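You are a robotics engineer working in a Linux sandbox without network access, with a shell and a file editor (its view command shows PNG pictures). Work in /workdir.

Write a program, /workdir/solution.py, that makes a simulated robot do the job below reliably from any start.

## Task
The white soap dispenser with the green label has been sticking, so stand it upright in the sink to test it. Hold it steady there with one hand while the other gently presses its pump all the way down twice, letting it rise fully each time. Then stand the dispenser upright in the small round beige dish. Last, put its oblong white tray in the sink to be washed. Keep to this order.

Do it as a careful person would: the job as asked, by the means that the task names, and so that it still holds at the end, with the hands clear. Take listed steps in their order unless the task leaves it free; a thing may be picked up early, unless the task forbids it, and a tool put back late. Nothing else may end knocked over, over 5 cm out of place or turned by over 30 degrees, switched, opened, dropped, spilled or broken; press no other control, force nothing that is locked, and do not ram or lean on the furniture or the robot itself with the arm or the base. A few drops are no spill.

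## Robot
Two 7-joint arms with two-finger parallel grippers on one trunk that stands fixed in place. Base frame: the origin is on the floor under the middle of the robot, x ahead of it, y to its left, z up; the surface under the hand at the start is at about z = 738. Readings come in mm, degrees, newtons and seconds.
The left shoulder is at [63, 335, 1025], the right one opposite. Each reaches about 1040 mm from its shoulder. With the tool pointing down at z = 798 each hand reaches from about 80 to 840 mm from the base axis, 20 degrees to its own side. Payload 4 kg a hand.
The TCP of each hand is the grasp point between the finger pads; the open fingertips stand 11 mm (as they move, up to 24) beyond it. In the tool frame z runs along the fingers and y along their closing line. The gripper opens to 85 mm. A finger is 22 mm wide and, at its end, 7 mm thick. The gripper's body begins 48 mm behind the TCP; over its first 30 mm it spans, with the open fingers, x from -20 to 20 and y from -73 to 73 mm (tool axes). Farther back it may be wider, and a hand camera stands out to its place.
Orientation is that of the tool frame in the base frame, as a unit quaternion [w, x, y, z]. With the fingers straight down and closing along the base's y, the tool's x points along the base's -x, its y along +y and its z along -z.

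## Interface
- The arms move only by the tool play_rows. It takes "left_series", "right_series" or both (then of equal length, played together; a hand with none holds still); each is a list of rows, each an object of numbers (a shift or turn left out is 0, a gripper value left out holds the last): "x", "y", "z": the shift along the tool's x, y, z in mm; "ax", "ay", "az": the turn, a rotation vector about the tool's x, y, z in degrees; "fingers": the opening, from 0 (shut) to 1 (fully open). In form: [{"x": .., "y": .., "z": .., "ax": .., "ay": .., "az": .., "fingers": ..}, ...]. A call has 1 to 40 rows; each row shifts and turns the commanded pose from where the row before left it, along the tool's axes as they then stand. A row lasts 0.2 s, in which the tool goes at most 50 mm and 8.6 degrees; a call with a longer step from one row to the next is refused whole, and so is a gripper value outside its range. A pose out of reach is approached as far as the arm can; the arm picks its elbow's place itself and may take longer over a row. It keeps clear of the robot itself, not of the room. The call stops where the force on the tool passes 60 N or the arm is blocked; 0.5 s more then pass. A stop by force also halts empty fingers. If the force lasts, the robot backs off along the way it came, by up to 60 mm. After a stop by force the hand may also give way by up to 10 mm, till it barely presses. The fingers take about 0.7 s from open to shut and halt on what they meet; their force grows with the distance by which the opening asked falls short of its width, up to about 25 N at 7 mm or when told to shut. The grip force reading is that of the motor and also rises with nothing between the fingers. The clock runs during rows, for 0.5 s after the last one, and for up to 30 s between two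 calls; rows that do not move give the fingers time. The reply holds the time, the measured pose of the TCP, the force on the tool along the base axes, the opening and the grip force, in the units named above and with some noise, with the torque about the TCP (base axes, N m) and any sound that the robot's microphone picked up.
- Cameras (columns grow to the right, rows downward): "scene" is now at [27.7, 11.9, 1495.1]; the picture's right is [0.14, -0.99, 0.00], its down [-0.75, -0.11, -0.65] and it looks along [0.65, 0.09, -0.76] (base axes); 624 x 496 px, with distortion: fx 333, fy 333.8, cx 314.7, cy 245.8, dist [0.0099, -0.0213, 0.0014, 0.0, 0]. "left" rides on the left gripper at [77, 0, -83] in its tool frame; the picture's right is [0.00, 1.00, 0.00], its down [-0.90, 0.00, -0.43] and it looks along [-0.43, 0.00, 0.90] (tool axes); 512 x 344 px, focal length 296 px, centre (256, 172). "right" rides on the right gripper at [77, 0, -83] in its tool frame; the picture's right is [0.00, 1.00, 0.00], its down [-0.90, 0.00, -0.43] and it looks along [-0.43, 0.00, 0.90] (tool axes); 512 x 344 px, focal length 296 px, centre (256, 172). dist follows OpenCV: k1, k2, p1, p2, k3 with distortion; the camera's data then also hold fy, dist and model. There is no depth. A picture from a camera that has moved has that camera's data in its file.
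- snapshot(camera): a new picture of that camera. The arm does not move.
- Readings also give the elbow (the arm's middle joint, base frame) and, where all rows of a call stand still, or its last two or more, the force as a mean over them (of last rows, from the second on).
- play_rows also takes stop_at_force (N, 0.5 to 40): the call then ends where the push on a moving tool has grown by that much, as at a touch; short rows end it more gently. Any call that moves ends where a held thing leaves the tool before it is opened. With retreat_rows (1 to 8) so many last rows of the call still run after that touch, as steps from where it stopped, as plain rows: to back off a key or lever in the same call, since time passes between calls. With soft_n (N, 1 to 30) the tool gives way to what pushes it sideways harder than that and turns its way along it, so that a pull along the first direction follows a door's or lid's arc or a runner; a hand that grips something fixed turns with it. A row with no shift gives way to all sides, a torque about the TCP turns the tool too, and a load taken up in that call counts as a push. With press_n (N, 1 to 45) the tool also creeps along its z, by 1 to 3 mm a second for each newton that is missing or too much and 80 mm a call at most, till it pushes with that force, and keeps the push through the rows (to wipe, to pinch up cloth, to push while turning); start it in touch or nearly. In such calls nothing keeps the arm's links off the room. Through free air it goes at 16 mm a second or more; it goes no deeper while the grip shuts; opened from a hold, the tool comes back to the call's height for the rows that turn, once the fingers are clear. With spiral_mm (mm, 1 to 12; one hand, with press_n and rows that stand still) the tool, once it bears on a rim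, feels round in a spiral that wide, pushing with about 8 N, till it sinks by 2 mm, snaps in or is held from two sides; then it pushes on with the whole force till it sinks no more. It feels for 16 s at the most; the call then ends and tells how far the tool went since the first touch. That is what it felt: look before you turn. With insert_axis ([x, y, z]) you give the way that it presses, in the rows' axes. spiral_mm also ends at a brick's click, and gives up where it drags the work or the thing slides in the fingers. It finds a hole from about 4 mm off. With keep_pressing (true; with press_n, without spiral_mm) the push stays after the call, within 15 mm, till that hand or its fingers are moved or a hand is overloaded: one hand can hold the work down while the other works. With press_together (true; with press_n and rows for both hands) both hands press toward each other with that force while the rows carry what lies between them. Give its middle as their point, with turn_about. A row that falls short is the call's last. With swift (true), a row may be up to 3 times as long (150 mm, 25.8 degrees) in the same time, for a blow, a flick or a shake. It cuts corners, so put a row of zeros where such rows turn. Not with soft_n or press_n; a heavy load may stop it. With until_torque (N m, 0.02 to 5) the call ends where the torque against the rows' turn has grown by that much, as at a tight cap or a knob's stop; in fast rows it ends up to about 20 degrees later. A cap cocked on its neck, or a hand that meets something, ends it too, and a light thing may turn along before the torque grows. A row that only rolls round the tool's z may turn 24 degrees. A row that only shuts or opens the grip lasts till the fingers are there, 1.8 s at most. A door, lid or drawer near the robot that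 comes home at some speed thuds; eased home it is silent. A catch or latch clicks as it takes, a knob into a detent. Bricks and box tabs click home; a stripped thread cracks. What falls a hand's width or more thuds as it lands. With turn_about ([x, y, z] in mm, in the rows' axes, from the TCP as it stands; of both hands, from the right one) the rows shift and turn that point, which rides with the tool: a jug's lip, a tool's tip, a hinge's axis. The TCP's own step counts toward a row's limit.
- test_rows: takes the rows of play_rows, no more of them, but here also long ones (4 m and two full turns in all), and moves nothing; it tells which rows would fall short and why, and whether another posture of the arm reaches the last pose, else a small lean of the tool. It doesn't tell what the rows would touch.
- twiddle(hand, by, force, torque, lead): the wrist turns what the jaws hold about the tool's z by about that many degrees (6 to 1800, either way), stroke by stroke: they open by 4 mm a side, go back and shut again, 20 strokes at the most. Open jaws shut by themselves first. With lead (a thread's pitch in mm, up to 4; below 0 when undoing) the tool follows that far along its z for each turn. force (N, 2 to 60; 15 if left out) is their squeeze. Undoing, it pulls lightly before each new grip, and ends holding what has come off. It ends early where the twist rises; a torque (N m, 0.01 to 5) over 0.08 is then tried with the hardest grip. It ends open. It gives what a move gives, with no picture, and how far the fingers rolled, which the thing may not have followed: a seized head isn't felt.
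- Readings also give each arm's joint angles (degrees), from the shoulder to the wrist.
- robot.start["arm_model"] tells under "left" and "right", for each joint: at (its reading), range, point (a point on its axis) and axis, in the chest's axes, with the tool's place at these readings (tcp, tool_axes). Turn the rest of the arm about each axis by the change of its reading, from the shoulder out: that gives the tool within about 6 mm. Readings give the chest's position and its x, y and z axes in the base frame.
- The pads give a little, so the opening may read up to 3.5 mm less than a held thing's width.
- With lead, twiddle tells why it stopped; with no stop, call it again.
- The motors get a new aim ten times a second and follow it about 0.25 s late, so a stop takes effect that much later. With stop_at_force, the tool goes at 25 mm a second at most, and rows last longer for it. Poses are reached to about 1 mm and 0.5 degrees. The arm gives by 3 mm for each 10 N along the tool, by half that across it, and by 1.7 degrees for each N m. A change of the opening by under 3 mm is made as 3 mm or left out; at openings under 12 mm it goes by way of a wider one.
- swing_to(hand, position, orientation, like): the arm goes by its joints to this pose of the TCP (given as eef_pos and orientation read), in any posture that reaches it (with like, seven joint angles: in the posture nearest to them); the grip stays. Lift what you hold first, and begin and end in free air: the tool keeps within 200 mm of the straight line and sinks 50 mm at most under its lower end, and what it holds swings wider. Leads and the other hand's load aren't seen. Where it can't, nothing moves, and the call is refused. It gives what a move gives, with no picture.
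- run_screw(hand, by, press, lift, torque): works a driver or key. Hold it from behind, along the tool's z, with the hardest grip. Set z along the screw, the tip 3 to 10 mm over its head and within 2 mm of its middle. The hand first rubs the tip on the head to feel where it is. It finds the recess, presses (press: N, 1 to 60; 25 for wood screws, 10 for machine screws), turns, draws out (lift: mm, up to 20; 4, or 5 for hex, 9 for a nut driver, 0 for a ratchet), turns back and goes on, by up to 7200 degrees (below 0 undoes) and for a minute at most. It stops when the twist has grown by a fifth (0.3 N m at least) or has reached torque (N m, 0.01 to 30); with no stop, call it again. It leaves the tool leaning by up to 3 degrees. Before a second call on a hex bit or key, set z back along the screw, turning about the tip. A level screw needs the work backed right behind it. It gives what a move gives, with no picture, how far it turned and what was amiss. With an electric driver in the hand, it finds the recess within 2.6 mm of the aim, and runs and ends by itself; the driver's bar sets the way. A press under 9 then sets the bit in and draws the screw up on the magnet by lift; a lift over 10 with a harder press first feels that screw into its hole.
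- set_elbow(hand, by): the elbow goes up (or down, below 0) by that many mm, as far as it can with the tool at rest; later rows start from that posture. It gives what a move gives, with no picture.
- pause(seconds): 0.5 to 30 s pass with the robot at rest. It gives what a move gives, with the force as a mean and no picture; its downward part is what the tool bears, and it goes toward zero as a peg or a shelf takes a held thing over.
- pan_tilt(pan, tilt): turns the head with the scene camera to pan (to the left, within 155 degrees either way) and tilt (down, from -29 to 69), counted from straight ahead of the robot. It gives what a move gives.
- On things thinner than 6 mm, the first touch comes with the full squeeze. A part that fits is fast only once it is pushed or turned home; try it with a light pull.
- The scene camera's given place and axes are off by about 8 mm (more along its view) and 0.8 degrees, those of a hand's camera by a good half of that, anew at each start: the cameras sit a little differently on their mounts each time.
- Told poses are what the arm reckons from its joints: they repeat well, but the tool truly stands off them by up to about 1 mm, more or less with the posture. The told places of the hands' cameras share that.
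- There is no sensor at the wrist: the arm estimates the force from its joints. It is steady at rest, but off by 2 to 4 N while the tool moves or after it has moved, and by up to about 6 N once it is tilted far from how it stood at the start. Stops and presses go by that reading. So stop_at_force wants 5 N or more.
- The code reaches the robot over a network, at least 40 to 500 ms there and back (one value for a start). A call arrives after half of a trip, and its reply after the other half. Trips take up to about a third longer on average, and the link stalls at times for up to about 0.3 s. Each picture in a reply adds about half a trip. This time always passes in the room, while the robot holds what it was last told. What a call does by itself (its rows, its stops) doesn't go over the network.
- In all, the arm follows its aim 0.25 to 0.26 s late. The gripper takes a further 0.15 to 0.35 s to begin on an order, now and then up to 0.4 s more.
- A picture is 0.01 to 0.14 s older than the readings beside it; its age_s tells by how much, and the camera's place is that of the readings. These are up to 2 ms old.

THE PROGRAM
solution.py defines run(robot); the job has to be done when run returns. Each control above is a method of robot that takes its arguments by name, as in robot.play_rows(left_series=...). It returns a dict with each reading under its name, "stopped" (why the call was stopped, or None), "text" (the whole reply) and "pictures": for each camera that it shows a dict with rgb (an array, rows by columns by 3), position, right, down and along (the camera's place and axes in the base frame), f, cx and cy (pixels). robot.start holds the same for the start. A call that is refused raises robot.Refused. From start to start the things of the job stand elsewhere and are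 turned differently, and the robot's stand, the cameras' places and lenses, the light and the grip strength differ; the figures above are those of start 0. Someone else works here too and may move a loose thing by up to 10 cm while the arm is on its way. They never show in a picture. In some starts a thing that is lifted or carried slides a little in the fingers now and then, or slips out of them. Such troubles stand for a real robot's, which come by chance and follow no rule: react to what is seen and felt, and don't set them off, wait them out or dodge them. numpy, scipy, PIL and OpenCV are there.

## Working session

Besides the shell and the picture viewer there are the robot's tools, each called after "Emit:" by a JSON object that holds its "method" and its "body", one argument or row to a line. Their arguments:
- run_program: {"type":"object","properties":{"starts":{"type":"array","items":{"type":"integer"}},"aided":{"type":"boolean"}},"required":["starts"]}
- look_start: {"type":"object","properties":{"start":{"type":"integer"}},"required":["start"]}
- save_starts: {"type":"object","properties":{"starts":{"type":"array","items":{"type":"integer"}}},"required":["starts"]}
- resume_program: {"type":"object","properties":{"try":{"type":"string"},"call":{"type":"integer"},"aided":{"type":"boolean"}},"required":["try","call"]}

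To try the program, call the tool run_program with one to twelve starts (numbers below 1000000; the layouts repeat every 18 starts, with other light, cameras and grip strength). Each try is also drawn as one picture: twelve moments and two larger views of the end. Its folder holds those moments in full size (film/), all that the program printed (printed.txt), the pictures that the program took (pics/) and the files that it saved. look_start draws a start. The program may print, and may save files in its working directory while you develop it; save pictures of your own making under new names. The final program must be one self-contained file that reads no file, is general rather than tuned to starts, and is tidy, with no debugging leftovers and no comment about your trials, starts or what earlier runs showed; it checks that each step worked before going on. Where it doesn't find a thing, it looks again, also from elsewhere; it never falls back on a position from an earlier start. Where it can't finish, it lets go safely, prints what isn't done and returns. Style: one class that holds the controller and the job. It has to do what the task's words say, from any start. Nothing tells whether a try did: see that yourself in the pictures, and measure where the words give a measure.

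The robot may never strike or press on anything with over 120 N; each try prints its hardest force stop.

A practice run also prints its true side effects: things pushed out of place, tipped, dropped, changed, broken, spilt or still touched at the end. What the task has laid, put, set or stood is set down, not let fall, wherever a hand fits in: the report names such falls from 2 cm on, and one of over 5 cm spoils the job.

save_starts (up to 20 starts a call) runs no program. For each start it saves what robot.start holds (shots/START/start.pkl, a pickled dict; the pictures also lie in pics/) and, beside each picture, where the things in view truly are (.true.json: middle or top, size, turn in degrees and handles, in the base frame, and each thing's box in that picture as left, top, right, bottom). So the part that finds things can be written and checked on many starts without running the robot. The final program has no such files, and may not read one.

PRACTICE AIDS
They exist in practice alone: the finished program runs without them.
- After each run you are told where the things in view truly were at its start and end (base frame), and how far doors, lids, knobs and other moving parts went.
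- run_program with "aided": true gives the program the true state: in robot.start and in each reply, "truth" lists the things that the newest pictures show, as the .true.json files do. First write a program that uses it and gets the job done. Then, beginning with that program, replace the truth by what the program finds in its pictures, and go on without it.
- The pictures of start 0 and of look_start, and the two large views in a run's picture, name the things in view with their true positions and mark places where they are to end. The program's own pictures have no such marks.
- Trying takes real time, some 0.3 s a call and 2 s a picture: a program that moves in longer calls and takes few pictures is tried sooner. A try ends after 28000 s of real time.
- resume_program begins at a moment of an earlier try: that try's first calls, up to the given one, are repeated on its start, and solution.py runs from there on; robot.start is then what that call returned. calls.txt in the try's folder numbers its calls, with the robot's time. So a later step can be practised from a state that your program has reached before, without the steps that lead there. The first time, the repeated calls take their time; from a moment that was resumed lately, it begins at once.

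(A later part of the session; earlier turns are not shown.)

```bash
cd /workdir; sed -n 321,600p dev/job.py; cat dev/dbg.py; cat dev/summ.py
```

```text
        self.park_left()
        self.move("left", *way, pace=20, opening=COLLAR_OPENING)
        try:
            fallen = see_fallen(self.view("left"), collar, (15, 15, 9),
                                azimuth + np.arange(-8, 9, 4), dips=(0, 8), score=0.6)
            if not fallen:
                raise RuntimeError("the fallen dispenser is no longer where it was seen")
            collar = fallen["position"] + 2 * UP
            self.move("left", (collar + 40 * UP, axes), (collar, axes), pace=4, feel=15)
            self.grip_collar(aim(azimuth, 90 + COLLAR_PITCH).T @ fallen["axes"])
        finally:
            for pose in reversed(way):
                self.attempt("come back", lambda: self.move("left", pose, pace=15), tries=2)
        if not self.held:
            raise RuntimeError("the dispenser has fallen again")

    def see_hanging(self, view):
        """The held dispenser's foot from the TCP and its axes, since it may slide and swing."""
        position, axes = self.pose("left")
        ahead, near = np.cross(axes[:, 1], UP), position - 12 * axes @ self.grip[:, 2]
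        fits = [see(view, HANGING, near, (3, 3, 18), seen=0.2, score=0.6,
                    spread=(4, 4, 6, 6, 6, 10),
                    leans=[spin(roll * ahead) @ axes @ turn("y", swing) @ self.grip
                           for swing in swings for roll in range(-12, 13, 4)])
                for swings in ((-32, -24, -16), (-8, 0, 8), (16, 24, 32, 40))]
        if not any(fits):
            raise RuntimeError("the dispenser was not seen in the fingers")
        fit = max(filter(None, fits), key=lambda fit: fit["score"])
        hide(view, HANGING["solids"], fit["position"], fit["axes"])
        return fit["position"] - COLLAR_HEIGHT * fit["axes"][:, 2] - position, fit["axes"]

    def pick_up_dispenser(self):
        """Take and lift the dispenser. If it slides out of the grip, stand it down again."""
        if not self.held:
            self.take_dispenser()
        if not self.dispenser:
            return
        level, self.dispenser = self.dispenser["position"][2], None
        self.shift("left", 50 * UP, pace=10)
        foot, axes = self.see_hanging(self.view("left"))
        if -foot @ axes[:, 2] > COLLAR_HEIGHT + 12:
            self.release_dispenser(self.land_dispenser(foot, axes, level))
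            raise RuntimeError("the dispenser slid down in the fingers")

    # Setting it down

    def land_dispenser(self, foot, axes, level):
        """Lower the dispenser till it bears on this level, and give the place of its foot.

        If it has swung between the fingers, it is rocked up on its foot.
        """
        for _ in range(4):
            if not self.lower_to(level - foot[2] - (BODY[0] @ axes[2]).min()):
                raise RuntimeError("the dispenser did not come down at the right height")
            position, hand = self.pose("left")
            lean, length = at_height(axes[:, 2], 0), -foot @ axes[:, 2]
            swung = lean - (lean @ hand[:, 1]) * hand[:, 1]
            if np.linalg.norm(swung) < 0.1:
                break
            self.move("left", (at_height(position - length * swung, level + length), hand), pace=4)
            foot, axes = self.see_hanging(self.view("left"))
        position = at_height(self.pose("left")[0], level)
        return position if axes[2, 2] > 0.995 else position + at_height(foot, 0)

    def centre_and_land(self, level):
        """Land the dispenser with its foot where the hand now is, however it hangs."""
        foot, axes = self.see_hanging(self.view("left"))
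        self.shift("left", -at_height(foot, 0), pace=8)
        return self.land_dispenser(foot, axes, level)

    def release_dispenser(self, foot):
        """Let the dispenser stand, back off below its nozzle and see that it is upright."""
        self.held = None
        collar, axes = foot + COLLAR_HEIGHT * UP, self.pose("left")[1]
        self.set_fingers("left", 42)
        self.move("left", (collar, axes), pace=8)
        self.set_fingers("left", COLLAR_OPENING)
        self.move("left", station(2, collar, axes), pace=10)
        self.dispenser = see(self.view("left"), DISPENSER, foot, (25, 25, 3), score=0.6)
        if not self.dispenser:
            raise RuntimeError("the dispenser is not standing where it was set down")

    def stand_in_sink(self):
        self.pick_up_dispenser()
        spot, axes = self.sink_pose()
        self.travel(spot + 55 * UP, axes, pace=22)
        self.release_dispenser(self.centre_and_land(SINK_FLOOR))

    # The pump

    def test_pump(self):
        """Hold the dispenser by its collar with the left hand while the right works the pump."""
        self.park_right()
        if not self.held:
            self.take_dispenser(pumping=True)
        if not self.dispenser or np.linalg.norm(self.pose("left")[0] - self.sink_pose()[0]) > 30:
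            self.pump = None
            self.stand_in_sink()
            self.take_dispenser(pumping=True)
        over, axes = at_height(self.pose("left")[0], OVER_PUMP), aim(self.facing - 170, 90)
        self.move("right", (self.by_sink(10, 20, 1100), axes), opening=0)
        self.move("right", (over, axes), pace=15)
        if self.pump:
            self.await_rise()
        else:
            self.find_pump()
        while self.strokes < 2:
            self.press_pump()
            self.strokes += 1
            self.move("right", (over, axes), pace=8)
            self.await_rise()
        self.park_right()
        self.held = None
        self.set_fingers("left", COLLAR_OPENING)

    def find_pump(self):
        foot = at_height(self.pose("left")[0], SINK_FLOOR)
        self.pump = see(self.view("right"), PUMP, foot, (9, 9, 0), score=0.55,
                        spread=(5, 5, 0.3, 0, 0, 8),
                        yaws=yaw_of(self.dispenser["axes"]) + np.arange(-24, 25, 6))
        if not self.pump:
            raise RuntimeError("the pump's head was not seen")

    def press_pump(self):
        """Push the pump down in small steps till it sinks no more, and ease off again."""
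        self.shift("right", (PUMP_TOUCH + 3 - self.height("right")) * UP, pace=8)
        free = self.readings["right_contact_force"][2]
        depths, steps, down = [-3.0] * 3, [], False
        while not down and depths[-1] < PUMP_STROKE + 6:
            if self.readings["right_contact_force"][2] - free > 50:
                break
            steps.append(2.0 if depths[-1] > PUMP_STROKE - 6 else 4.0)
            self.play("right", [{"z": steps[-1] / 2}] * 2)
            depths.append(PUMP_TOUCH - self.height("right"))
            down = depths[-1] > PUMP_STROKE - 2 and depths[-1] - depths[-4] < 0.9
        self.play("right", [{"z": -sum(steps) / 10}] * 10)
        if not down and abs(depths[-1] - PUMP_STROKE) > 1.5:
            raise RuntimeError("the pump did not come to its lower stop")

    def await_rise(self):
        top = self.pump["position"]
        for _ in range(15):
            self.readings.update(self.robot.pause(seconds=1))
            now = see(self.view("right"), PUMP, top - 6 * UP, (0, 0, 9), score=0.55,
                      yaws=[yaw_of(self.pump["axes"])], spread=(0.2, 0.2, 8, 0, 0, 3))
            if now and now["position"][2] > top[2] - 2:
                return
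        raise RuntimeError("the pump was not seen to rise fully")

    # The dish

    def azimuth_to_dish(self):
        """Toward the dish from where the left wrist has room before the chest."""
        x, y = self.dish["position"][:2] - [330, 100]
        return np.degrees(np.arctan2(y, x))

    def see_dish(self, view, span, seen):
        fit = see(view, DISH, at_height(self.dish["position"], COUNTER), (span, span, 0), seen,
                  spread=(10, 10, 1, 0, 0, 0))
        self.dish = fit or self.dish
        return bool(fit)

    def sight_dish(self):
        """Look past the held dispenser for the dish, till the nearest look finds it in place."""
        index = 0
        for _ in range(8):
            back, right, aside = DISH_LOOKS[index]
            expected, azimuth = self.dish["position"], self.azimuth_to_dish()
            self.travel(at_height(expected - turn("z", azimuth) @ [back, right, 0], CARRY_HEIGHT),
                        aim(azimuth + aside, 45), pace=22)
            view = self.view("left")
            self.see_hanging(view)
            if not self.see_dish(view, 130, seen=0.35):
                index = (index + 1) % len(DISH_LOOKS)
            elif index > 0 or apart(self.dish["position"], expected) > 30:
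                index = 0
            else:
                return
        raise RuntimeError("the dish was not seen")

    def stand_in_dish(self):
        self.pick_up_dispenser()
        self.sight_dish()
        azimuth, over = self.azimuth_to_dish(), at_height(self.dish["position"], CARRY_HEIGHT)
        self.move("left", (over, aim(azimuth, COLLAR_PITCH)), pace=20)
        foot = self.centre_and_land(DISH_FLOOR)
        view = self.view("left")
        self.see_hanging(view)
        if not self.see_dish(view, 6, seen=0.04) or apart(self.dish["position"], foot) > 15:
            raise RuntimeError("the dish is not under the dispenser")
        self.release_dispenser(foot)
        self.check_dish(azimuth)

    def check_dish(self, azimuth):
        """Draw back and see that the dispenser stands in the middle of the dish."""
        collar, axes = self.collar_pose()[0], aim(azimuth, COLLAR_PITCH)
        self.move("left", station(1, collar, axes), (station(0, collar, axes)[0], aim(azimuth, 50)),
                  pace=15)
        view = self.view("left")
        if not self.see_dispenser(view, 25):
            raise RuntimeError("the dispenser is not standing where it was set down")
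        hide(view, DISPENSER["solids"], self.dispenser["position"], self.dispenser["axes"])
        in_view = self.see_dish(view, 15, seen=0.45)
        if not in_view or apart(self.dish["position"], self.dispenser["position"]) > 15:
            raise RuntimeError("the dispenser is not in the middle of the dish")

    # The tray

    def find_tray(self):
        """Look for the tray on the deck behind the sink, and then in the sink."""
        self.park_left(FROM_ABOVE)
        for y, lean in ((200, -12), (160, 10), (290, -25)):
            self.move("left", (self.by_sink(85, y, 1080), pinch(self.facing, 30, lean)),
                      opening=LOOK_OPENING)
            tray = see(self.view("left"), TRAY, self.by_sink(235, 190, DECK), (70, 220, 0),
                       yaws=self.facing + np.arange(54, 127, 3))
            if tray:
                return tray
        return self.find_tray_in_sink()

    def find_tray_in_sink(self):
        for x, y in ((-20, 170), (20, 80), (20, 250)):
            self.move("left", (self.by_sink(x, y, 1050), pinch(self.facing, 5, -15)),
                      opening=LOOK_OPENING)
            tray = see(self.view("left"), TRAY, self.by_sink(0, y, SINK_FLOOR), (130, 130, 0))
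            if tray:
                return tray
        raise RuntimeError("the tray was not seen")

    def wall_pose(self, tray):
        """The pinch on the middle of the tray's front wall, as upright as the arm can reach it."""
        azimuth = self.facing + wrap(yaw_of(tray["axes"]) - 90 - self.facing, 180)
        wall = tray["position"] - TRAY_WALL * heading(azimuth)
        tip = at_height(wall, DECK + TRAY_GRIP - SHUT_TIP)
        for tilt in range(12, 33, 2):
            axes = pinch(azimuth, tilt, 5)
            if in_reach(tip - SHUT_TIP * axes[:, 2] + 40 * UP, axes, margin=30):
                break
        return tip - SHUT_TIP * axes[:, 2], axes

    def take_tray(self, tray):
        """Close in on the tray's wall, looking again on the way, pinch it and lift the tray."""
        for distance in (90, 35):
            position, axes = self.wall_pose(tray)
            self.move("left", (position - distance * axes[:, 2], axes), pace=20)
            tray = see(self.view("left"), TRAY, tray["position"], (20, 110, 0),
                       yaws=yaw_of(tray["axes"]) + np.arange(-6, 7, 3))
            if not tray or apart(self.wall_pose(tray)[0], position) > 15:
                raise RuntimeError("the tray is no longer where it was seen")
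        position, axes = self.wall_pose(tray)
        self.move("left", (position - 25 * axes[:, 2], axes), pace=4, opening=WALL_OPENING)
        self.move("left", (position, axes), pace=3, feel=6)
        if self.height("left") > position[2] + 5:
            raise RuntimeError("the fingers met something above the tray's wall")
        self.set_fingers("left", 0)
        if not 2 < self.gap("left") < 8:
            raise RuntimeError("the fingers did not close on the tray's wall")
        self.held = "tray"
        self.shift("left", 40 * UP, pace=10)

    def put_tray_in_sink(self):
        if not self.held:
            tray = self.find_tray()
            if tray["position"][2] < COUNTER - 50:
                return
            self.take_tray(tray)
        spot, axes = self.sink_pose()
        self.move("left", (at_height(spot, max(self.height("left"), DECK + 65)), axes),
                  (spot + 40 * UP, axes), pace=20)
        self.lower_to(spot[2] + 3)
        if self.height("left") > spot[2] + 20:
            raise RuntimeError("the tray did not come down on the sink's floor")
        self.held = None
        self.withdraw()
        self.find_tray_in_sink()


def run(robot):
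    Job(robot).run()


import pickle as _pk
_NAMES = {id(DISPENSER): 'disp', id(TRAY): 'tray', id(DISH): 'dish', id(SINK): 'sink', id(PADS): 'pads', id(PUMP): 'pump', id(HANGING): 'hang'}
_TRUE = {'disp': 'soap dispenser', 'tray': 'soap tray', 'dish': 'spoon dish', 'pump': 'soap dispenser', 'hang': 'soap dispenser'}
class Spy:
    def __init__(s, r): s.r = r; s.Refused = r.Refused; s.start = r.start; s.n = 0; s.f = open('log.txt', 'w'); s.T = {}; s.last = dict(r.start); s.pics = []
    def log(s, *a): s.f.write(' '.join(map(str, a)) + '\n'); s.f.flush()
    def __getattr__(s, name):
        def call(**k):
            rep = getattr(s.r, name)(**k); s.n += 1; s.last.update(rep)
            for t in rep.get('truth', []): s.T[t['name']] = t
            if name == 'snapshot':
                c = k['camera']; p = dict(rep['pictures'][c]); p['rgb'] = cv2.imencode('.png', p['rgb'])[1]
                _pk.dump(dict(pic=p, cam=c, truth=dict(s.T), read={a: b for a, b in s.last.items() if a.startswith(('left_', 'right_'))}), open('s%03d.pkl' % s.n, 'wb')); s.shot = s.n
                s.log(s.n, 'snap', c)
            else:
                h = 'right' if 'right_series' in k else 'left'
                s.log(s.n, name[:4], h[0], len(k.get(h + '_series', [])), rep['time_s'], rep[h + '_eef_pos'], 'F', rep[h + '_contact_force'], 'gap', rep[h + '_finger_gap'], 'q', np.round(rep[h + '_joint angles']).astype(int).tolist(), (rep['stopped'] or '')[14:70], 'HEARD ' + rep['text'].split('heard')[1][:30] if 'heard' in rep['text'] else '')
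            return rep
        return call
_search = search
def search(view, shape, near, span, **k):
    f = _search(view, shape, near, span, **k); n = _NAMES.get(id(shape), '?'); t = _spy.T.get(_TRUE.get(n)); e = ''
    if t: e = 'ERR %s yaw %.0f tilt %s' % ((f['position'] - [*t['centre'][:2], t['foot_top_z'][0]]).round(1).tolist(), wrap(yaw_of(f['axes']) - t['yaw'] - (90 if n == 'tray' else 180), 180 if n == 'tray' else 360), t.get('tilt'))
    if t and n == 'hang': e = 'ERR %s yaw %.0f tilt %s slid %.0f' % ((f['position'] - 50 * f['axes'][:, 2] - t['centre']).round(1).tolist(), wrap(yaw_of(f['axes']) - t['yaw'] - 180), t.get('tilt'), (_spy.last['left_eef_pos'] - f['position']) @ f['axes'][:, 2])
    if n != 'hang' or f['score'] > 0.58: _spy.log('   SEE', n, _spy.shot, f['position'].round(1).tolist(), 'tilt %.0f' % np.degrees(np.arccos(min(1, f['axes'][2, 2]))), 'yaw %.0f score %.2f seen %.2f' % (yaw_of(f['axes']), f['score'], f['seen']), e)
    _spy.pics.append((_spy.shot, n, f, view['origin'], view['axes'], np.packbits(view['hidden'])))
    return f
def run(robot):
    global _spy
    _spy = Spy(robot)
    import builtins
    def say(*a): _spy.log('#####', *a); builtins.print(_spy.n, *a)
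    globals()['print'] = say
    try: Job(_spy).run()
    finally: _pk.dump(_spy.pics, open('fits.pkl', 'wb'))
import sys,re,glob,numpy as np
from collections import defaultdict
np.set_printoptions(precision=1,suppress=True,linewidth=220)
for run in sorted(sum([glob.glob(f'runs/{r}_start*') for r in sys.argv[1:]],[])):
    L=open(run+'/log.txt').read().split('\n'); S=defaultdict(dict); Q=[]; press=[]; cur=[]; notes=[]
    for l in L:
        m=re.match(r'\s+SEE (\w+) (\d+) (\[.*?\]) tilt (\d+) yaw (-?\d+) score ([\d.]+) seen ([\d.]+) ?(?:ERR (\[.*?\]))?',l)
        if m:
            k,n=m[1],int(m[2]); sc,se=float(m[6]),float(m[7])
            if k=='hang': k='held'
            if n not in S[k] or sc>S[k][n][0]: S[k][n]=(sc,se,eval(m[8]) if m[8] else None,eval(m[3]))
        m=re.match(r'(\d+) (\w+) (\w) (\d+) ([\d.]+) (\[.*?\]) F (\[.*?\]) gap ([\d.]+) q (\[.*?\])(.*)',l)
        if m:
            if m[3]=='l': Q.append(eval(m[9]))
            if m[3]=='r' and m[4]=='2' and eval(m[6])[2]<935: cur.append((eval(m[6])[2],eval(m[7])[2]))
            elif cur: press.append(cur); cur=[]
            if 'HEARD' in l: notes.append(m[1]+l[l.index('HEARD')+5:])
        if l.startswith('#####') and 'done.' not in l: notes.append(l[6:][-45:])
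    print(run[5:],'sink',list(S['sink'].values())[0][3],'|',' '.join('%s %.2f'%(k,min(v[0] for v in S[k].values())) for k in S),'| maxerr',' '.join('%s %.0f'%(k,max(np.abs(v[2]).max() for v in list(S[k].values())[1:] if v[2])) for k in ('disp','held','dish','tray') if any(v[2] for v in list(S[k].values())[1:])))
    Q=np.array(Q); print('    q',Q.min(0).tolist(),Q.max(0).tolist(),'press',[(len(c),c[-1][0],round(max(f for _,f in c))) for c in press],notes)
```

```bash
cd /workdir; cat dev/vis.py dev/job.py dev/dbg.py > solution.py; python3 -m pyflakes solution.py 2>&1 | head; python3 -c "import ast;ast.parse(open('solution.py').read())"; ls runs | tail -3
```

```text
python3.13: No module named pyflakes
030_start24
031_start25
032_start26
```

Emit:
{"method": "run_program", "body": {
  "starts": [9,13,14,37,40,42,43,44],
  "aided": true
}}

```text
start 9: the program ran to its end; ended at 249 s after 113 calls; force stops 0; side effects: none; picture: runs/033_start9/film.png
truly, at the start (base frame, mm): soap dispenser middle [800.0, 75.0, 991.0], turned -90.0 degrees; kitchen sink top [562.0, -160.0, 738.0], turned 0.0 degrees; soap dispenser pump middle [800.0, 85.0, 1081.0], slid to -0.0 (shut 0.0, open 13.0); spoon dish middle [380.0, 500.0, 929.0], turned -147.0 degrees; soap tray middle [800.0, 30.0, 928.0], turned 0.0 degrees; faucet spout middle [733.0, -289.0, 1228.0], turned to 60.0 degrees (shut 0.0, open 60.0)
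truly, at the end (base frame, mm): soap dispenser middle [380.0, 503.0, 990.0], turned -6.0 degrees; kitchen sink top [562.0, -160.0, 738.0], turned 0.0 degrees; soap dispenser pump middle [370.0, 505.0, 1079.0], slid to -0.0 (shut 0.0, open 13.0); spoon dish middle [380.0, 500.0, 929.0], turned -147.0 degrees; soap tray middle [586.0, 3.0, 747.0], turned -1.0 degrees; faucet spout middle [733.0, -289.0, 1228.0], turned to 60.0 degrees (shut 0.0, open 60.0); dish brush middle [745.0, 376.0, 1039.0], turned -135.0 degrees
truly, parts that move: soap dispenser pump slides from 0 (shut) to 13 (open) mm: -0 at the start, -0 to 13 on the way, -0 at the end; faucet spout turns from 0 (shut) to 60 (open) degrees: 60 at the start, 60 to 60 on the way, 60 at the end; faucet lever turns from 0 (shut) to 45 (open) degrees: 0 at the start, 0 to 0 on the way, 0 at the end; sink window left crank turns from 0 (shut) to 720 (open) degrees: 0 at the start, 0 to 0 on the way, 0 at the end; left tip-out tray turns from 0 (shut) to 40 (open) degrees: -0 at the start, -0 to -0 on the way, -0 at the end; right tip-out tray turns from 0 (shut) to 40 (open) degrees: -0 at the start, -0 to -0 on the way, -0 at the end
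113 The job is done.

start 13: the program ran to its end; ended at 251 s after 134 calls; force stops 0; side effects: none; picture: runs/033_start13/film.png
truly, at the start (base frame, mm): soap dispenser middle [800.0, 75.0, 991.0], turned -90.0 degrees; kitchen sink top [562.0, -160.0, 738.0], turned 0.0 degrees; soap dispenser pump middle [800.0, 85.0, 1081.0], slid to -0.0 (shut 0.0, open 13.0); spoon dish middle [478.0, 508.0, 929.0], turned -47.0 degrees; soap tray middle [800.0, 30.0, 928.0], turned 0.0 degrees; faucet spout middle [733.0, -289.0, 1228.0], turned to 60.0 degrees (shut 0.0, open 60.0)
truly, at the end (base frame, mm): soap dispenser middle [478.0, 510.0, 990.0], turned -20.0 degrees; kitchen sink top [562.0, -160.0, 738.0], turned 0.0 degrees; soap dispenser pump middle [469.0, 513.0, 1079.0], slid to -0.0 (shut 0.0, open 13.0); spoon dish middle [478.0, 508.0, 929.0], turned -47.0 degrees; soap tray middle [567.0, -33.0, 747.0], turned 0.0 degrees; faucet spout middle [733.0, -289.0, 1228.0], turned to 60.0 degrees (shut 0.0, open 60.0); dish brush middle [745.0, 376.0, 1039.0], turned -135.0 degrees
truly, parts that move: soap dispenser pump slides from 0 (shut) to 13 (open) mm: -0 at the start, -0 to 13 on the way, -0 at the end; faucet spout turns from 0 (shut) to 60 (open) degrees: 60 at the start, 60 to 60 on the way, 60 at the end; faucet lever turns from 0 (shut) to 45 (open) degrees: 0 at the start, 0 to 0 on the way, 0 at the end; sink window left crank turns from 0 (shut) to 720 (open) degrees: 0 at the start, 0 to 0 on the way, 0 at the end; left tip-out tray turns from 0 (shut) to 40 (open) degrees: -0 at the start, -0 to -0 on the way, -0 at the end; right tip-out tray turns from 0 (shut) to 40 (open) degrees: -0 at the start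, -0 to -0 on the way, -0 at the end; drinking water lever turns from 0 (shut) to 60 (open) degrees: 0 at the start, 0 to 0 on the way, 0 at the end
94 Trying to stand the dispenser in the dish: the dispenser slid down in the fingers.
134 The job is done.

start 14: the program ran to its end; ended at 248 s after 127 calls; force stops 0; side effects: none; picture: runs/033_start14/film.png
truly, at the start (base frame, mm): soap dispenser middle [800.0, 75.0, 991.0], turned -90.0 degrees; kitchen sink top [562.0, -160.0, 738.0], turned 0.0 degrees; soap dispenser pump middle [800.0, 85.0, 1081.0], slid to -0.0 (shut 0.0, open 13.0); spoon dish middle [496.0, 535.0, 929.0], turned -101.0 degrees; soap tray middle [800.0, 30.0, 928.0], turned 0.0 degrees; faucet spout middle [733.0, -289.0, 1228.0], turned to 60.0 degrees (shut 0.0, open 60.0)
truly, at the end (base frame, mm): soap dispenser middle [498.0, 537.0, 990.0], turned -17.0 degrees; kitchen sink top [562.0, -160.0, 738.0], turned 0.0 degrees; soap dispenser pump middle [488.0, 540.0, 1079.0], slid to -0.0 (shut 0.0, open 13.0); spoon dish middle [496.0, 535.0, 929.0], turned -101.0 degrees; soap tray middle [566.0, 7.0, 747.0], turned -1.0 degrees; faucet spout middle [733.0, -289.0, 1228.0], turned to 60.0 degrees (shut 0.0, open 60.0); dish brush middle [745.0, 376.0, 1039.0], turned -135.0 degrees
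truly, parts that move: soap dispenser pump slides from 0 (shut) to 13 (open) mm: -0 at the start, -0 to 13 on the way, -0 at the end; faucet spout turns from 0 (shut) to 60 (open) degrees: 60 at the start, 60 to 60 on the way, 60 at the end; faucet lever turns from 0 (shut) to 45 (open) degrees: 0 at the start, 0 to 0 on the way, 0 at the end; sink window left crank turns from 0 (shut) to 720 (open) degrees: 0 at the start, 0 to 0 on the way, 0 at the end; left tip-out tray turns from 0 (shut) to 40 (open) degrees: -0 at the start, -0 to -0 on the way, -0 at the end; right tip-out tray turns from 0 (shut) to 40 (open) degrees: -0 at the start, -0 to -0 on the way, -0 at the end
24 Trying to stand the dispenser in the sink: the dispenser slid down in the fingers.
106 Trying to put the tray in the sink: it found no way there; nothing moved.
126 The job is done.

start 37: the program ran to its end; ended at 261 s after 139 calls; force stops 0; side effects: none; picture: runs/033_start37/film.png
truly, at the start (base frame, mm): soap dispenser middle [800.0, 75.0, 991.0], turned -90.0 degrees; kitchen sink top [562.0, -160.0, 738.0], turned 0.0 degrees; soap dispenser pump middle [800.0, 85.0, 1081.0], slid to -0.0 (shut 0.0, open 13.0); spoon dish middle [401.0, 488.0, 929.0], turned -82.0 degrees; soap tray middle [800.0, 30.0, 928.0], turned 0.0 degrees; faucet spout middle [733.0, -289.0, 1228.0], turned to 60.0 degrees (shut 0.0, open 60.0)
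truly, at the end (base frame, mm): soap dispenser middle [402.0, 484.0, 990.0], turned -22.0 degrees; kitchen sink top [562.0, -160.0, 738.0], turned 0.0 degrees; soap dispenser pump middle [393.0, 488.0, 1079.0], slid to -0.0 (shut 0.0, open 13.0); spoon dish middle [401.0, 488.0, 929.0], turned -82.0 degrees; soap tray middle [557.0, -6.0, 747.0], turned -1.0 degrees; faucet spout middle [733.0, -289.0, 1228.0], turned to 60.0 degrees (shut 0.0, open 60.0); dish brush middle [745.0, 376.0, 1039.0], turned -135.0 degrees
truly, parts that move: soap dispenser pump slides from 0 (shut) to 13 (open) mm: -0 at the start, -0 to 13 on the way, -0 at the end; faucet spout turns from 0 (shut) to 60 (open) degrees: 60 at the start, 60 to 60 on the way, 60 at the end; faucet lever turns from 0 (shut) to 45 (open) degrees: 0 at the start, 0 to 0 on the way, 0 at the end; sink window left crank turns from 0 (shut) to 720 (open) degrees: 0 at the start, 0 to 0 on the way, 0 at the end; left tip-out tray turns from 0 (shut) to 40 (open) degrees: -0 at the start, -0 to -0 on the way, -0 at the end; right tip-out tray turns from 0 (shut) to 40 (open) degrees: -0 at the start, -0 to -0 on the way, -0 at the end
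24 Trying to stand the dispenser in the sink: the dispenser slid down in the fingers.
117 Trying to put the tray in the sink: the tray slipped out of the fingers.
139 The job is done.

start 40: the program ran to its end; ended at 245 s after 117 calls; force stops 0; side effects: none; picture: runs/033_start40/film.png
truly, at the start (base frame, mm): soap dispenser middle [743.0, -65.0, 991.0], turned 102.0 degrees; kitchen sink top [512.0, -160.0, 738.0], turned 0.0 degrees; soap dispenser pump middle [745.0, -75.0, 1081.0], slid to -0.0 (shut 0.0, open 13.0); spoon dish middle [466.0, 431.0, 929.0], turned -78.0 degrees; soap tray middle [734.0, -21.0, 928.0], turned -168.0 degrees; faucet spout middle [683.0, -289.0, 1228.0], turned to 60.0 degrees (shut 0.0, open 60.0); dish brush middle [695.0, 376.0, 1039.0], turned -135.0 degrees
truly, at the end (base frame, mm): soap dispenser middle [466.0, 435.0, 990.0], turned 170.0 degrees; kitchen sink top [512.0, -160.0, 738.0], turned 0.0 degrees; soap dispenser pump middle [475.0, 433.0, 1079.0], slid to -0.0 (shut 0.0, open 13.0); spoon dish middle [466.0, 431.0, 929.0], turned -78.0 degrees; soap tray middle [508.0, -16.0, 747.0], turned 180.0 degrees; faucet spout middle [683.0, -289.0, 1228.0], turned to 60.0 degrees (shut 0.0, open 60.0); dish brush middle [695.0, 376.0, 1039.0], turned -135.0 degrees; faucet lever middle [740.0, -283.0, 998.0], turned to 0.0 degrees (shut 0.0, open 45.0); pothos cutting middle [825.0, 141.0, 1340.0], turned 0.0 degrees; sink stopper middle [750.0, 205.0, 933.0], turned 0.0 degrees
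truly, parts that move: soap dispenser pump slides from 0 (shut) to 13 (open) mm: -0 at the start, -0 to 13 on the way, -0 at the end; faucet spout turns from 0 (shut) to 60 (open) degrees: 60 at the start, 60 to 60 on the way, 60 at the end; faucet lever turns from 0 (shut) to 45 (open) degrees: 0 at the start, 0 to 0 on the way, 0 at the end; sink window left crank turns from 0 (shut) to 720 (open) degrees: 0 at the start, 0 to 0 on the way, 0 at the end; left tip-out tray turns from 0 (shut) to 40 (open) degrees: -0 at the start, -0 to -0 on the way, -0 at the end; right tip-out tray turns from 0 (shut) to 40 (open) degrees: -0 at the start, -0 to -0 on the way, -0 at the end
117 The job is done.

start 42: the program ran to its end; ended at 249 s after 115 calls; force stops 0; side effects: none; picture: runs/033_start42/film.png
truly, at the start (base frame, mm): soap dispenser middle [800.0, 75.0, 991.0], turned -90.0 degrees; kitchen sink top [562.0, -160.0, 738.0], turned 0.0 degrees; soap dispenser pump middle [800.0, 85.0, 1081.0], slid to -0.0 (shut 0.0, open 13.0); spoon dish middle [502.0, 617.0, 929.0], turned -103.0 degrees; soap tray middle [800.0, 30.0, 928.0], turned 0.0 degrees; faucet spout middle [733.0, -289.0, 1228.0], turned to 60.0 degrees (shut 0.0, open 60.0)
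truly, at the end (base frame, mm): soap dispenser middle [501.0, 621.0, 990.0], turned -20.0 degrees; kitchen sink top [562.0, -160.0, 738.0], turned 0.0 degrees; soap dispenser pump middle [492.0, 624.0, 1079.0], slid to -0.0 (shut 0.0, open 13.0); spoon dish middle [502.0, 617.0, 929.0], turned -103.0 degrees; soap tray middle [551.0, -8.0, 747.0], turned 0.0 degrees; faucet spout middle [733.0, -289.0, 1228.0], turned to 60.0 degrees (shut 0.0, open 60.0); dish brush middle [745.0, 376.0, 1039.0], turned -135.0 degrees
truly, parts that move: soap dispenser pump slides from 0 (shut) to 13 (open) mm: -0 at the start, -0 to 13 on the way, -0 at the end; faucet spout turns from 0 (shut) to 60 (open) degrees: 60 at the start, 60 to 60 on the way, 60 at the end; faucet lever turns from 0 (shut) to 45 (open) degrees: 0 at the start, 0 to 0 on the way, 0 at the end; sink window left crank turns from 0 (shut) to 720 (open) degrees: 0 at the start, 0 to 0 on the way, 0 at the end; left tip-out tray turns from 0 (shut) to 40 (open) degrees: -0 at the start, -0 to -0 on the way, -0 at the end; right tip-out tray turns from 0 (shut) to 40 (open) degrees: -0 at the start, -0 to -0 on the way, -0 at the end
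115 The job is done.

start 43: the program ran to its end; ended at 230 s after 110 calls; force stops 0; side effects: none; picture: runs/033_start43/film.png
truly, at the start (base frame, mm): soap dispenser middle [735.0, -32.0, 991.0], turned 90.0 degrees; kitchen sink top [512.0, -160.0, 738.0], turned 0.0 degrees; soap dispenser pump middle [735.0, -42.0, 1081.0], slid to -0.0 (shut 0.0, open 13.0); spoon dish middle [422.0, 324.0, 929.0], turned -77.0 degrees; soap tray middle [735.0, 13.0, 928.0], turned -180.0 degrees; faucet spout middle [683.0, -289.0, 1228.0], turned to 60.0 degrees (shut 0.0, open 60.0)
truly, at the end (base frame, mm): soap dispenser middle [423.0, 323.0, 990.0], turned 159.0 degrees; kitchen sink top [512.0, -160.0, 738.0], turned 0.0 degrees; soap dispenser pump middle [432.0, 320.0, 1079.0], slid to -0.0 (shut 0.0, open 13.0); spoon dish middle [422.0, 324.0, 929.0], turned -77.0 degrees; soap tray middle [503.0, -19.0, 747.0], turned 179.0 degrees; faucet spout middle [683.0, -289.0, 1228.0], turned to 60.0 degrees (shut 0.0, open 60.0); dish brush middle [695.0, 376.0, 1039.0], turned -135.0 degrees; faucet lever middle [740.0, -283.0, 998.0], turned to 0.0 degrees (shut 0.0, open 45.0); pothos cutting middle [825.0, 141.0, 1340.0], turned 0.0 degrees; sink stopper middle [750.0, 205.0, 933.0], turned 0.0 degrees
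truly, parts that move: soap dispenser pump slides from 0 (shut) to 13 (open) mm: -0 at the start, -0 to 13 on the way, -0 at the end; faucet spout turns from 0 (shut) to 60 (open) degrees: 60 at the start, 60 to 60 on the way, 60 at the end; faucet lever turns from 0 (shut) to 45 (open) degrees: 0 at the start, 0 to 0 on the way, 0 at the end; sink window left crank turns from 0 (shut) to 720 (open) degrees: 0 at the start, 0 to 0 on the way, 0 at the end; left tip-out tray turns from 0 (shut) to 40 (open) degrees: -0 at the start, -0 to -0 on the way, -0 at the end; right tip-out tray turns from 0 (shut) to 40 (open) degrees: -0 at the start, -0 to -0 on the way, -0 at the end
110 The job is done.

start 44: the program ran to its end; ended at 230 s after 133 calls; force stops 0; side effects: none; picture: runs/033_start44/film.png
truly, at the start (base frame, mm): soap dispenser middle [790.0, -89.0, 991.0], turned 85.0 degrees; kitchen sink top [562.0, -160.0, 738.0], turned 0.0 degrees; soap dispenser pump middle [789.0, -99.0, 1081.0], slid to -0.0 (shut 0.0, open 13.0); spoon dish middle [371.0, 371.0, 929.0], turned -78.0 degrees; soap tray middle [794.0, -44.0, 928.0], turned 175.0 degrees; faucet spout middle [733.0, -289.0, 1228.0], turned to 60.0 degrees (shut 0.0, open 60.0)
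truly, at the end (base frame, mm): soap dispenser middle [373.0, 370.0, 990.0], turned 180.0 degrees; kitchen sink top [562.0, -160.0, 738.0], turned 0.0 degrees; soap dispenser pump middle [383.0, 370.0, 1079.0], slid to -0.0 (shut 0.0, open 13.0); spoon dish middle [371.0, 371.0, 929.0], turned -78.0 degrees; soap tray middle [557.0, -17.0, 747.0], turned 180.0 degrees; faucet spout middle [733.0, -289.0, 1228.0], turned to 60.0 degrees (shut 0.0, open 60.0); dish brush middle [745.0, 376.0, 1039.0], turned -135.0 degrees
truly, parts that move: soap dispenser pump slides from 0 (shut) to 13 (open) mm: -0 at the start, -0 to 13 on the way, -0 at the end; faucet spout turns from 0 (shut) to 60 (open) degrees: 60 at the start, 60 to 60 on the way, 60 at the end; faucet lever turns from 0 (shut) to 45 (open) degrees: 0 at the start, 0 to 0 on the way, 0 at the end; sink window left crank turns from 0 (shut) to 720 (open) degrees: 0 at the start, 0 to 0 on the way, 0 at the end; left tip-out tray turns from 0 (shut) to 40 (open) degrees: -0 at the start, -0 to -0 on the way, -0 at the end; right tip-out tray turns from 0 (shut) to 40 (open) degrees: -0 at the start, -0 to -0 on the way, -0 at the end
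93 Trying to stand the dispenser in the dish: the dispenser slid down in the fingers.
133 The job is done.
```

```bash
cd /workdir; python3 dev/summ.py 033; echo; grep -n -A14 -B8 'no way' runs/033_start14/log.txt | cut -c1-220; echo; grep -n -A12 -B8 'slipped out' runs/033_start37/log.txt | cut -c1-220
```

```text
033_start13 sink [559.3, -185.0, 749.6] | pads 0.93 sink 0.73 dish 0.93 disp 0.81 held 0.88 pump 0.82 tray 0.90 | maxerr disp 2 held 1 dish 1 tray 2
    q [23, -2, -24, 37, -21, 18, -124] [58, 56, 38, 121, 150, 102, 137] press [(16, 913.2, 36), (17, 912.9, 39)] ['dish: the dispenser slid down in the fingers.']
033_start14 sink [557.8, -145.9, 732.6] | pads 0.91 sink 0.74 dish 0.91 disp 0.79 held 0.87 pump 0.78 tray 0.93 | maxerr disp 2 held 1 dish 2 tray 1
    q [31, -2, -8, 38, -22, -90, -122] [104, 68, 132, 121, 148, 97, 136] press [(13, 913.8, 28), (12, 914.2, 26)] ['sink: the dispenser slid down in the fingers.', 'e sink: it found no way there; nothing moved.']
033_start37 sink [545.8, -158.9, 736.6] | pads 0.92 sink 0.75 dish 0.87 disp 0.82 held 0.88 pump 0.73 tray 0.93 | maxerr disp 4 held 4 dish 2 tray 4
    q [16, -2, -26, 38, -23, 18, -123] [58, 54, 38, 125, 154, 96, 137] press [(12, 913.2, 24), (12, 913.4, 23)] ['sink: the dispenser slid down in the fingers.', 'he sink: the tray slipped out of the fingers.']
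033_start40 sink [500.8, -168.1, 743.5] | pads 0.92 sink 0.70 dish 0.93 disp 0.80 held 0.78 pump 0.80 tray 0.92 | maxerr disp 4 held 5 dish 2 tray 1
    q [22, -2, -20, 40, -21, 30, -129] [65, 53, 38, 122, 149, 95, 137] press [(15, 913.2, 33), (14, 913.3, 32)] []
033_start42 sink [545.7, -158.5, 744.5] | pads 0.94 sink 0.74 dish 0.90 disp 0.76 held 0.85 pump 0.82 tray 0.94 | maxerr disp 2 held 2 dish 1 tray 3
    q [18, -3, -23, 41, -21, 20, -124] [58, 54, 38, 117, 152, 97, 136] press [(14, 913.7, 28), (13, 913.6, 29)] []
033_start43 sink [493.8, -170.0, 747.8] | pads 0.90 sink 0.76 dish 0.87 disp 0.76 held 0.88 pump 0.79 tray 0.88 | maxerr disp 1 held 1 dish 2 tray 2
    q [28, -2, -17, 41, -20, 30, -130] [65, 51, 38, 124, 157, 99, 137] press [(11, 913.6, 24), (11, 913.7, 26)] []
033_start44 sink [549.7, -168.6, 747.0] | pads 0.94 sink 0.72 dish 0.86 disp 0.81 held 0.82 pump 0.78 tray 0.94 | maxerr disp 2 held 2 dish 3 tray 1
    q [26, -3, -16, 39, -22, 33, -124] [60, 55, 38, 117, 166, 103, 136] press [(17, 913.6, 41), (16, 913.8, 38)] ['dish: the dispenser slid down in the fingers.']
033_start9 sink [577.9, -146.7, 737.3] | pads 0.91 sink 0.77 dish 0.81 disp 0.77 held 0.82 pump 0.77 tray 0.87 | maxerr disp 2 held 2 dish 2 tray 4
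    q [31, -3, -10, 40, -24, -43, -119] [86, 68, 62, 127, 74, 99, 136] press [(12, 913.7, 25), (13, 913.4, 26)] []

133-102 play l 5 173.7 [482.7, 500.7, 1061.5] F [-0.5, 0.0, 0.9] gap 58.4 q [66, 67, 113, 120, 134, -37, -15]  
134-103 snap left
135-   SEE disp 103 [497.3, 536.7, 921.7] tilt 0 yaw 162 score 0.89 seen 0.73 ERR [-0.7, -0.3, 0.7] yaw -1 tilt 0
136-104 play l 8 176.9 [458.4, 433.8, 1139.8] F [0.9, 0.2, 0.8] gap 58.4 q [69, 52, 123, 99, 148, -72, -19]  
137-105 snap left
138-   SEE disp 105 [497.4, 536.1, 922.0] tilt 0 yaw 164 score 0.94 seen 1.00 ERR [-0.6, -0.9, 1.0] yaw 1 tilt 0
139-   SEE dish 105 [495.3, 533.3, 914.7] tilt 0 yaw 0 score 0.92 seen 0.72 ERR [-0.7, -1.7, -0.3] yaw -79 tilt 0
140-106 play l 11 180.7 [429.2, 130.2, 1210.5] F [0.6, 0.6, 0.2] gap 58.4 q [104, 43, 132, 88, 136, -90, 16]  
141:##### Trying to put the tray in the sink: it found no way there; nothing moved.
142-107 play l 2 182.1 [430.3, 130.1, 1209.7] F [0.5, 0.7, -1.2] gap 58.4 q [103, 42, 131, 88, 136, -90, 16]  
143-108 swin l 0 198.5 [429.8, 130.0, 1210.1] F [-0.7, 0.0, 0.2] gap 58.4 q [61, 10, 37, 68, -2, 95, -115]  
144-109 play l 8 201.0 [644.9, 53.2, 1078.5] F [0.2, 0.1, -0.6] gap 70.3 q [57, 37, 39, 62, 2, 66, -122]  
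145-110 snap left
146-   SEE tray 110 [800.7, 29.5, 918.4] tilt 0 yaw 90 score 0.93 seen 0.95 ERR [0.7, -0.5, -0.6] yaw -0 tilt 0
147-111 play l 5 204.8 [723.8, 39.5, 1031.2] F [-0.8, -0.6, 0.9] gap 70.3 q [34, 47, 25, 44, -17, 71, -106]  
148-112 snap left
149-   SEE tray 112 [799.9, 30.6, 919.3] tilt 0 yaw 90 score 0.96 seen 0.77 ERR [-0.1, 0.6, 0.3] yaw 0 tilt 0
150-113 play l 3 206.8 [742.7, 35.2, 979.2] F [0.2, -0.8, 1.1] gap 70.3 q [33, 51, 24, 45, -18, 66, -106]  
151-114 snap left
152-   SEE tray 114 [800.2, 30.6, 918.8] tilt 0 yaw 90 score 0.96 seen 0.63 ERR [0.2, 0.6, -0.2] yaw 0 tilt 0
153-115 play l 3 209.3 [744.8, 34.8, 970.0] F [0.3, -1.1, 0.4] gap 18.1 q [33, 51, 24, 46, -18, 65, -105]  
154-116 play l 9 211.8 [753.8, 32.2, 947.1] F [0.0, 0.0, 1.2] gap 18.1 q [32, 54, 23, 45, -18, 64, -105]  
155-117 play l 1 213.3 [754.5, 32.4, 947.6] F [1.5, -1.0, 1.7] gap 4.0 q [32, 54, 23, 44, -18, 64, -105]  

149-   SEE tray 111 [800.2, 27.2, 915.3] tilt 0 yaw 90 score 0.96 seen 0.87 ERR [0.2, -2.8, -3.7] yaw -0 tilt 0
150-112 play l 3 196.9 [741.8, 32.5, 979.0] F [-0.1, -0.3, 1.9] gap 70.5 q [33, 51, 24, 45, -17, 66, -106]  
151-113 snap left
152-   SEE tray 113 [800.2, 27.6, 915.8] tilt 0 yaw 90 score 0.93 seen 0.67 ERR [0.2, -2.4, -3.2] yaw 0 tilt 0
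153-114 play l 3 199.3 [746.0, 32.0, 970.2] F [1.2, -0.9, 1.7] gap 17.9 q [33, 52, 24, 44, -18, 66, -106]  
154-115 play l 9 201.8 [754.8, 29.3, 946.5] F [0.0, 0.3, 2.3] gap 17.6 q [32, 54, 23, 44, -18, 64, -106]  
155-116 play l 1 203.2 [754.3, 28.9, 947.2] F [-1.2, -1.1, 2.1] gap 4.0 q [33, 54, 23, 45, -18, 64, -106]  
156-117 play l 5 204.9 [754.6, 30.4, 982.9] F [0.9, -0.5, -1.8] gap 0.0 q [32, 53, 24, 40, -17, 69, -107]  5 (left hand): the held thing left the tool; the comman 
157:##### Trying to put the tray in the sink: the tray slipped out of the fingers.
158-118 play l 1 206.2 [754.7, 30.3, 983.1] F [0.6, -0.3, -1.1] gap 17.9 q [32, 53, 24, 40, -17, 69, -107]  
159-119 play l 5 207.8 [730.2, 36.0, 1048.1] F [1.1, -0.1, 0.5] gap 17.9 q [33, 48, 24, 38, -16, 76, -108]  
160-120 play l 12 211.1 [429.9, 129.8, 1210.9] F [2.1, -0.9, 0.0] gap 17.9 q [52, 10, 26, 67, 0, 96, -117]  
161-121 swin l 0 212.4 [430.0, 129.8, 1209.9] F [0.5, 0.0, -0.3] gap 17.9 q [58, 10, 34, 67, -1, 95, -116]  
162-122 play l 8 214.7 [636.0, 38.6, 1081.2] F [0.0, -0.1, -0.5] gap 69.9 q [58, 37, 38, 62, 4, 66, -123]  
163-123 snap left
164-   SEE tray 123 [800.1, 28.9, 915.3] tilt 0 yaw 91 score 0.96 seen 0.91 ERR [1.1, -2.1, -3.7] yaw -0 tilt 0
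165-124 play l 6 218.3 [721.8, 36.5, 1030.3] F [-0.6, -0.4, 1.1] gap 69.9 q [34, 47, 24, 44, -16, 71, -107]  
166-125 snap left
167-   SEE tray 125 [799.1, 28.2, 915.7] tilt 0 yaw 91 score 0.96 seen 0.85 ERR [0.1, -2.8, -3.3] yaw -0 tilt 0
168-126 play l 3 220.2 [741.7, 33.6, 978.9] F [-0.8, 0.7, 2.4] gap 69.9 q [33, 51, 23, 45, -17, 66, -107]  
169-127 snap left
```

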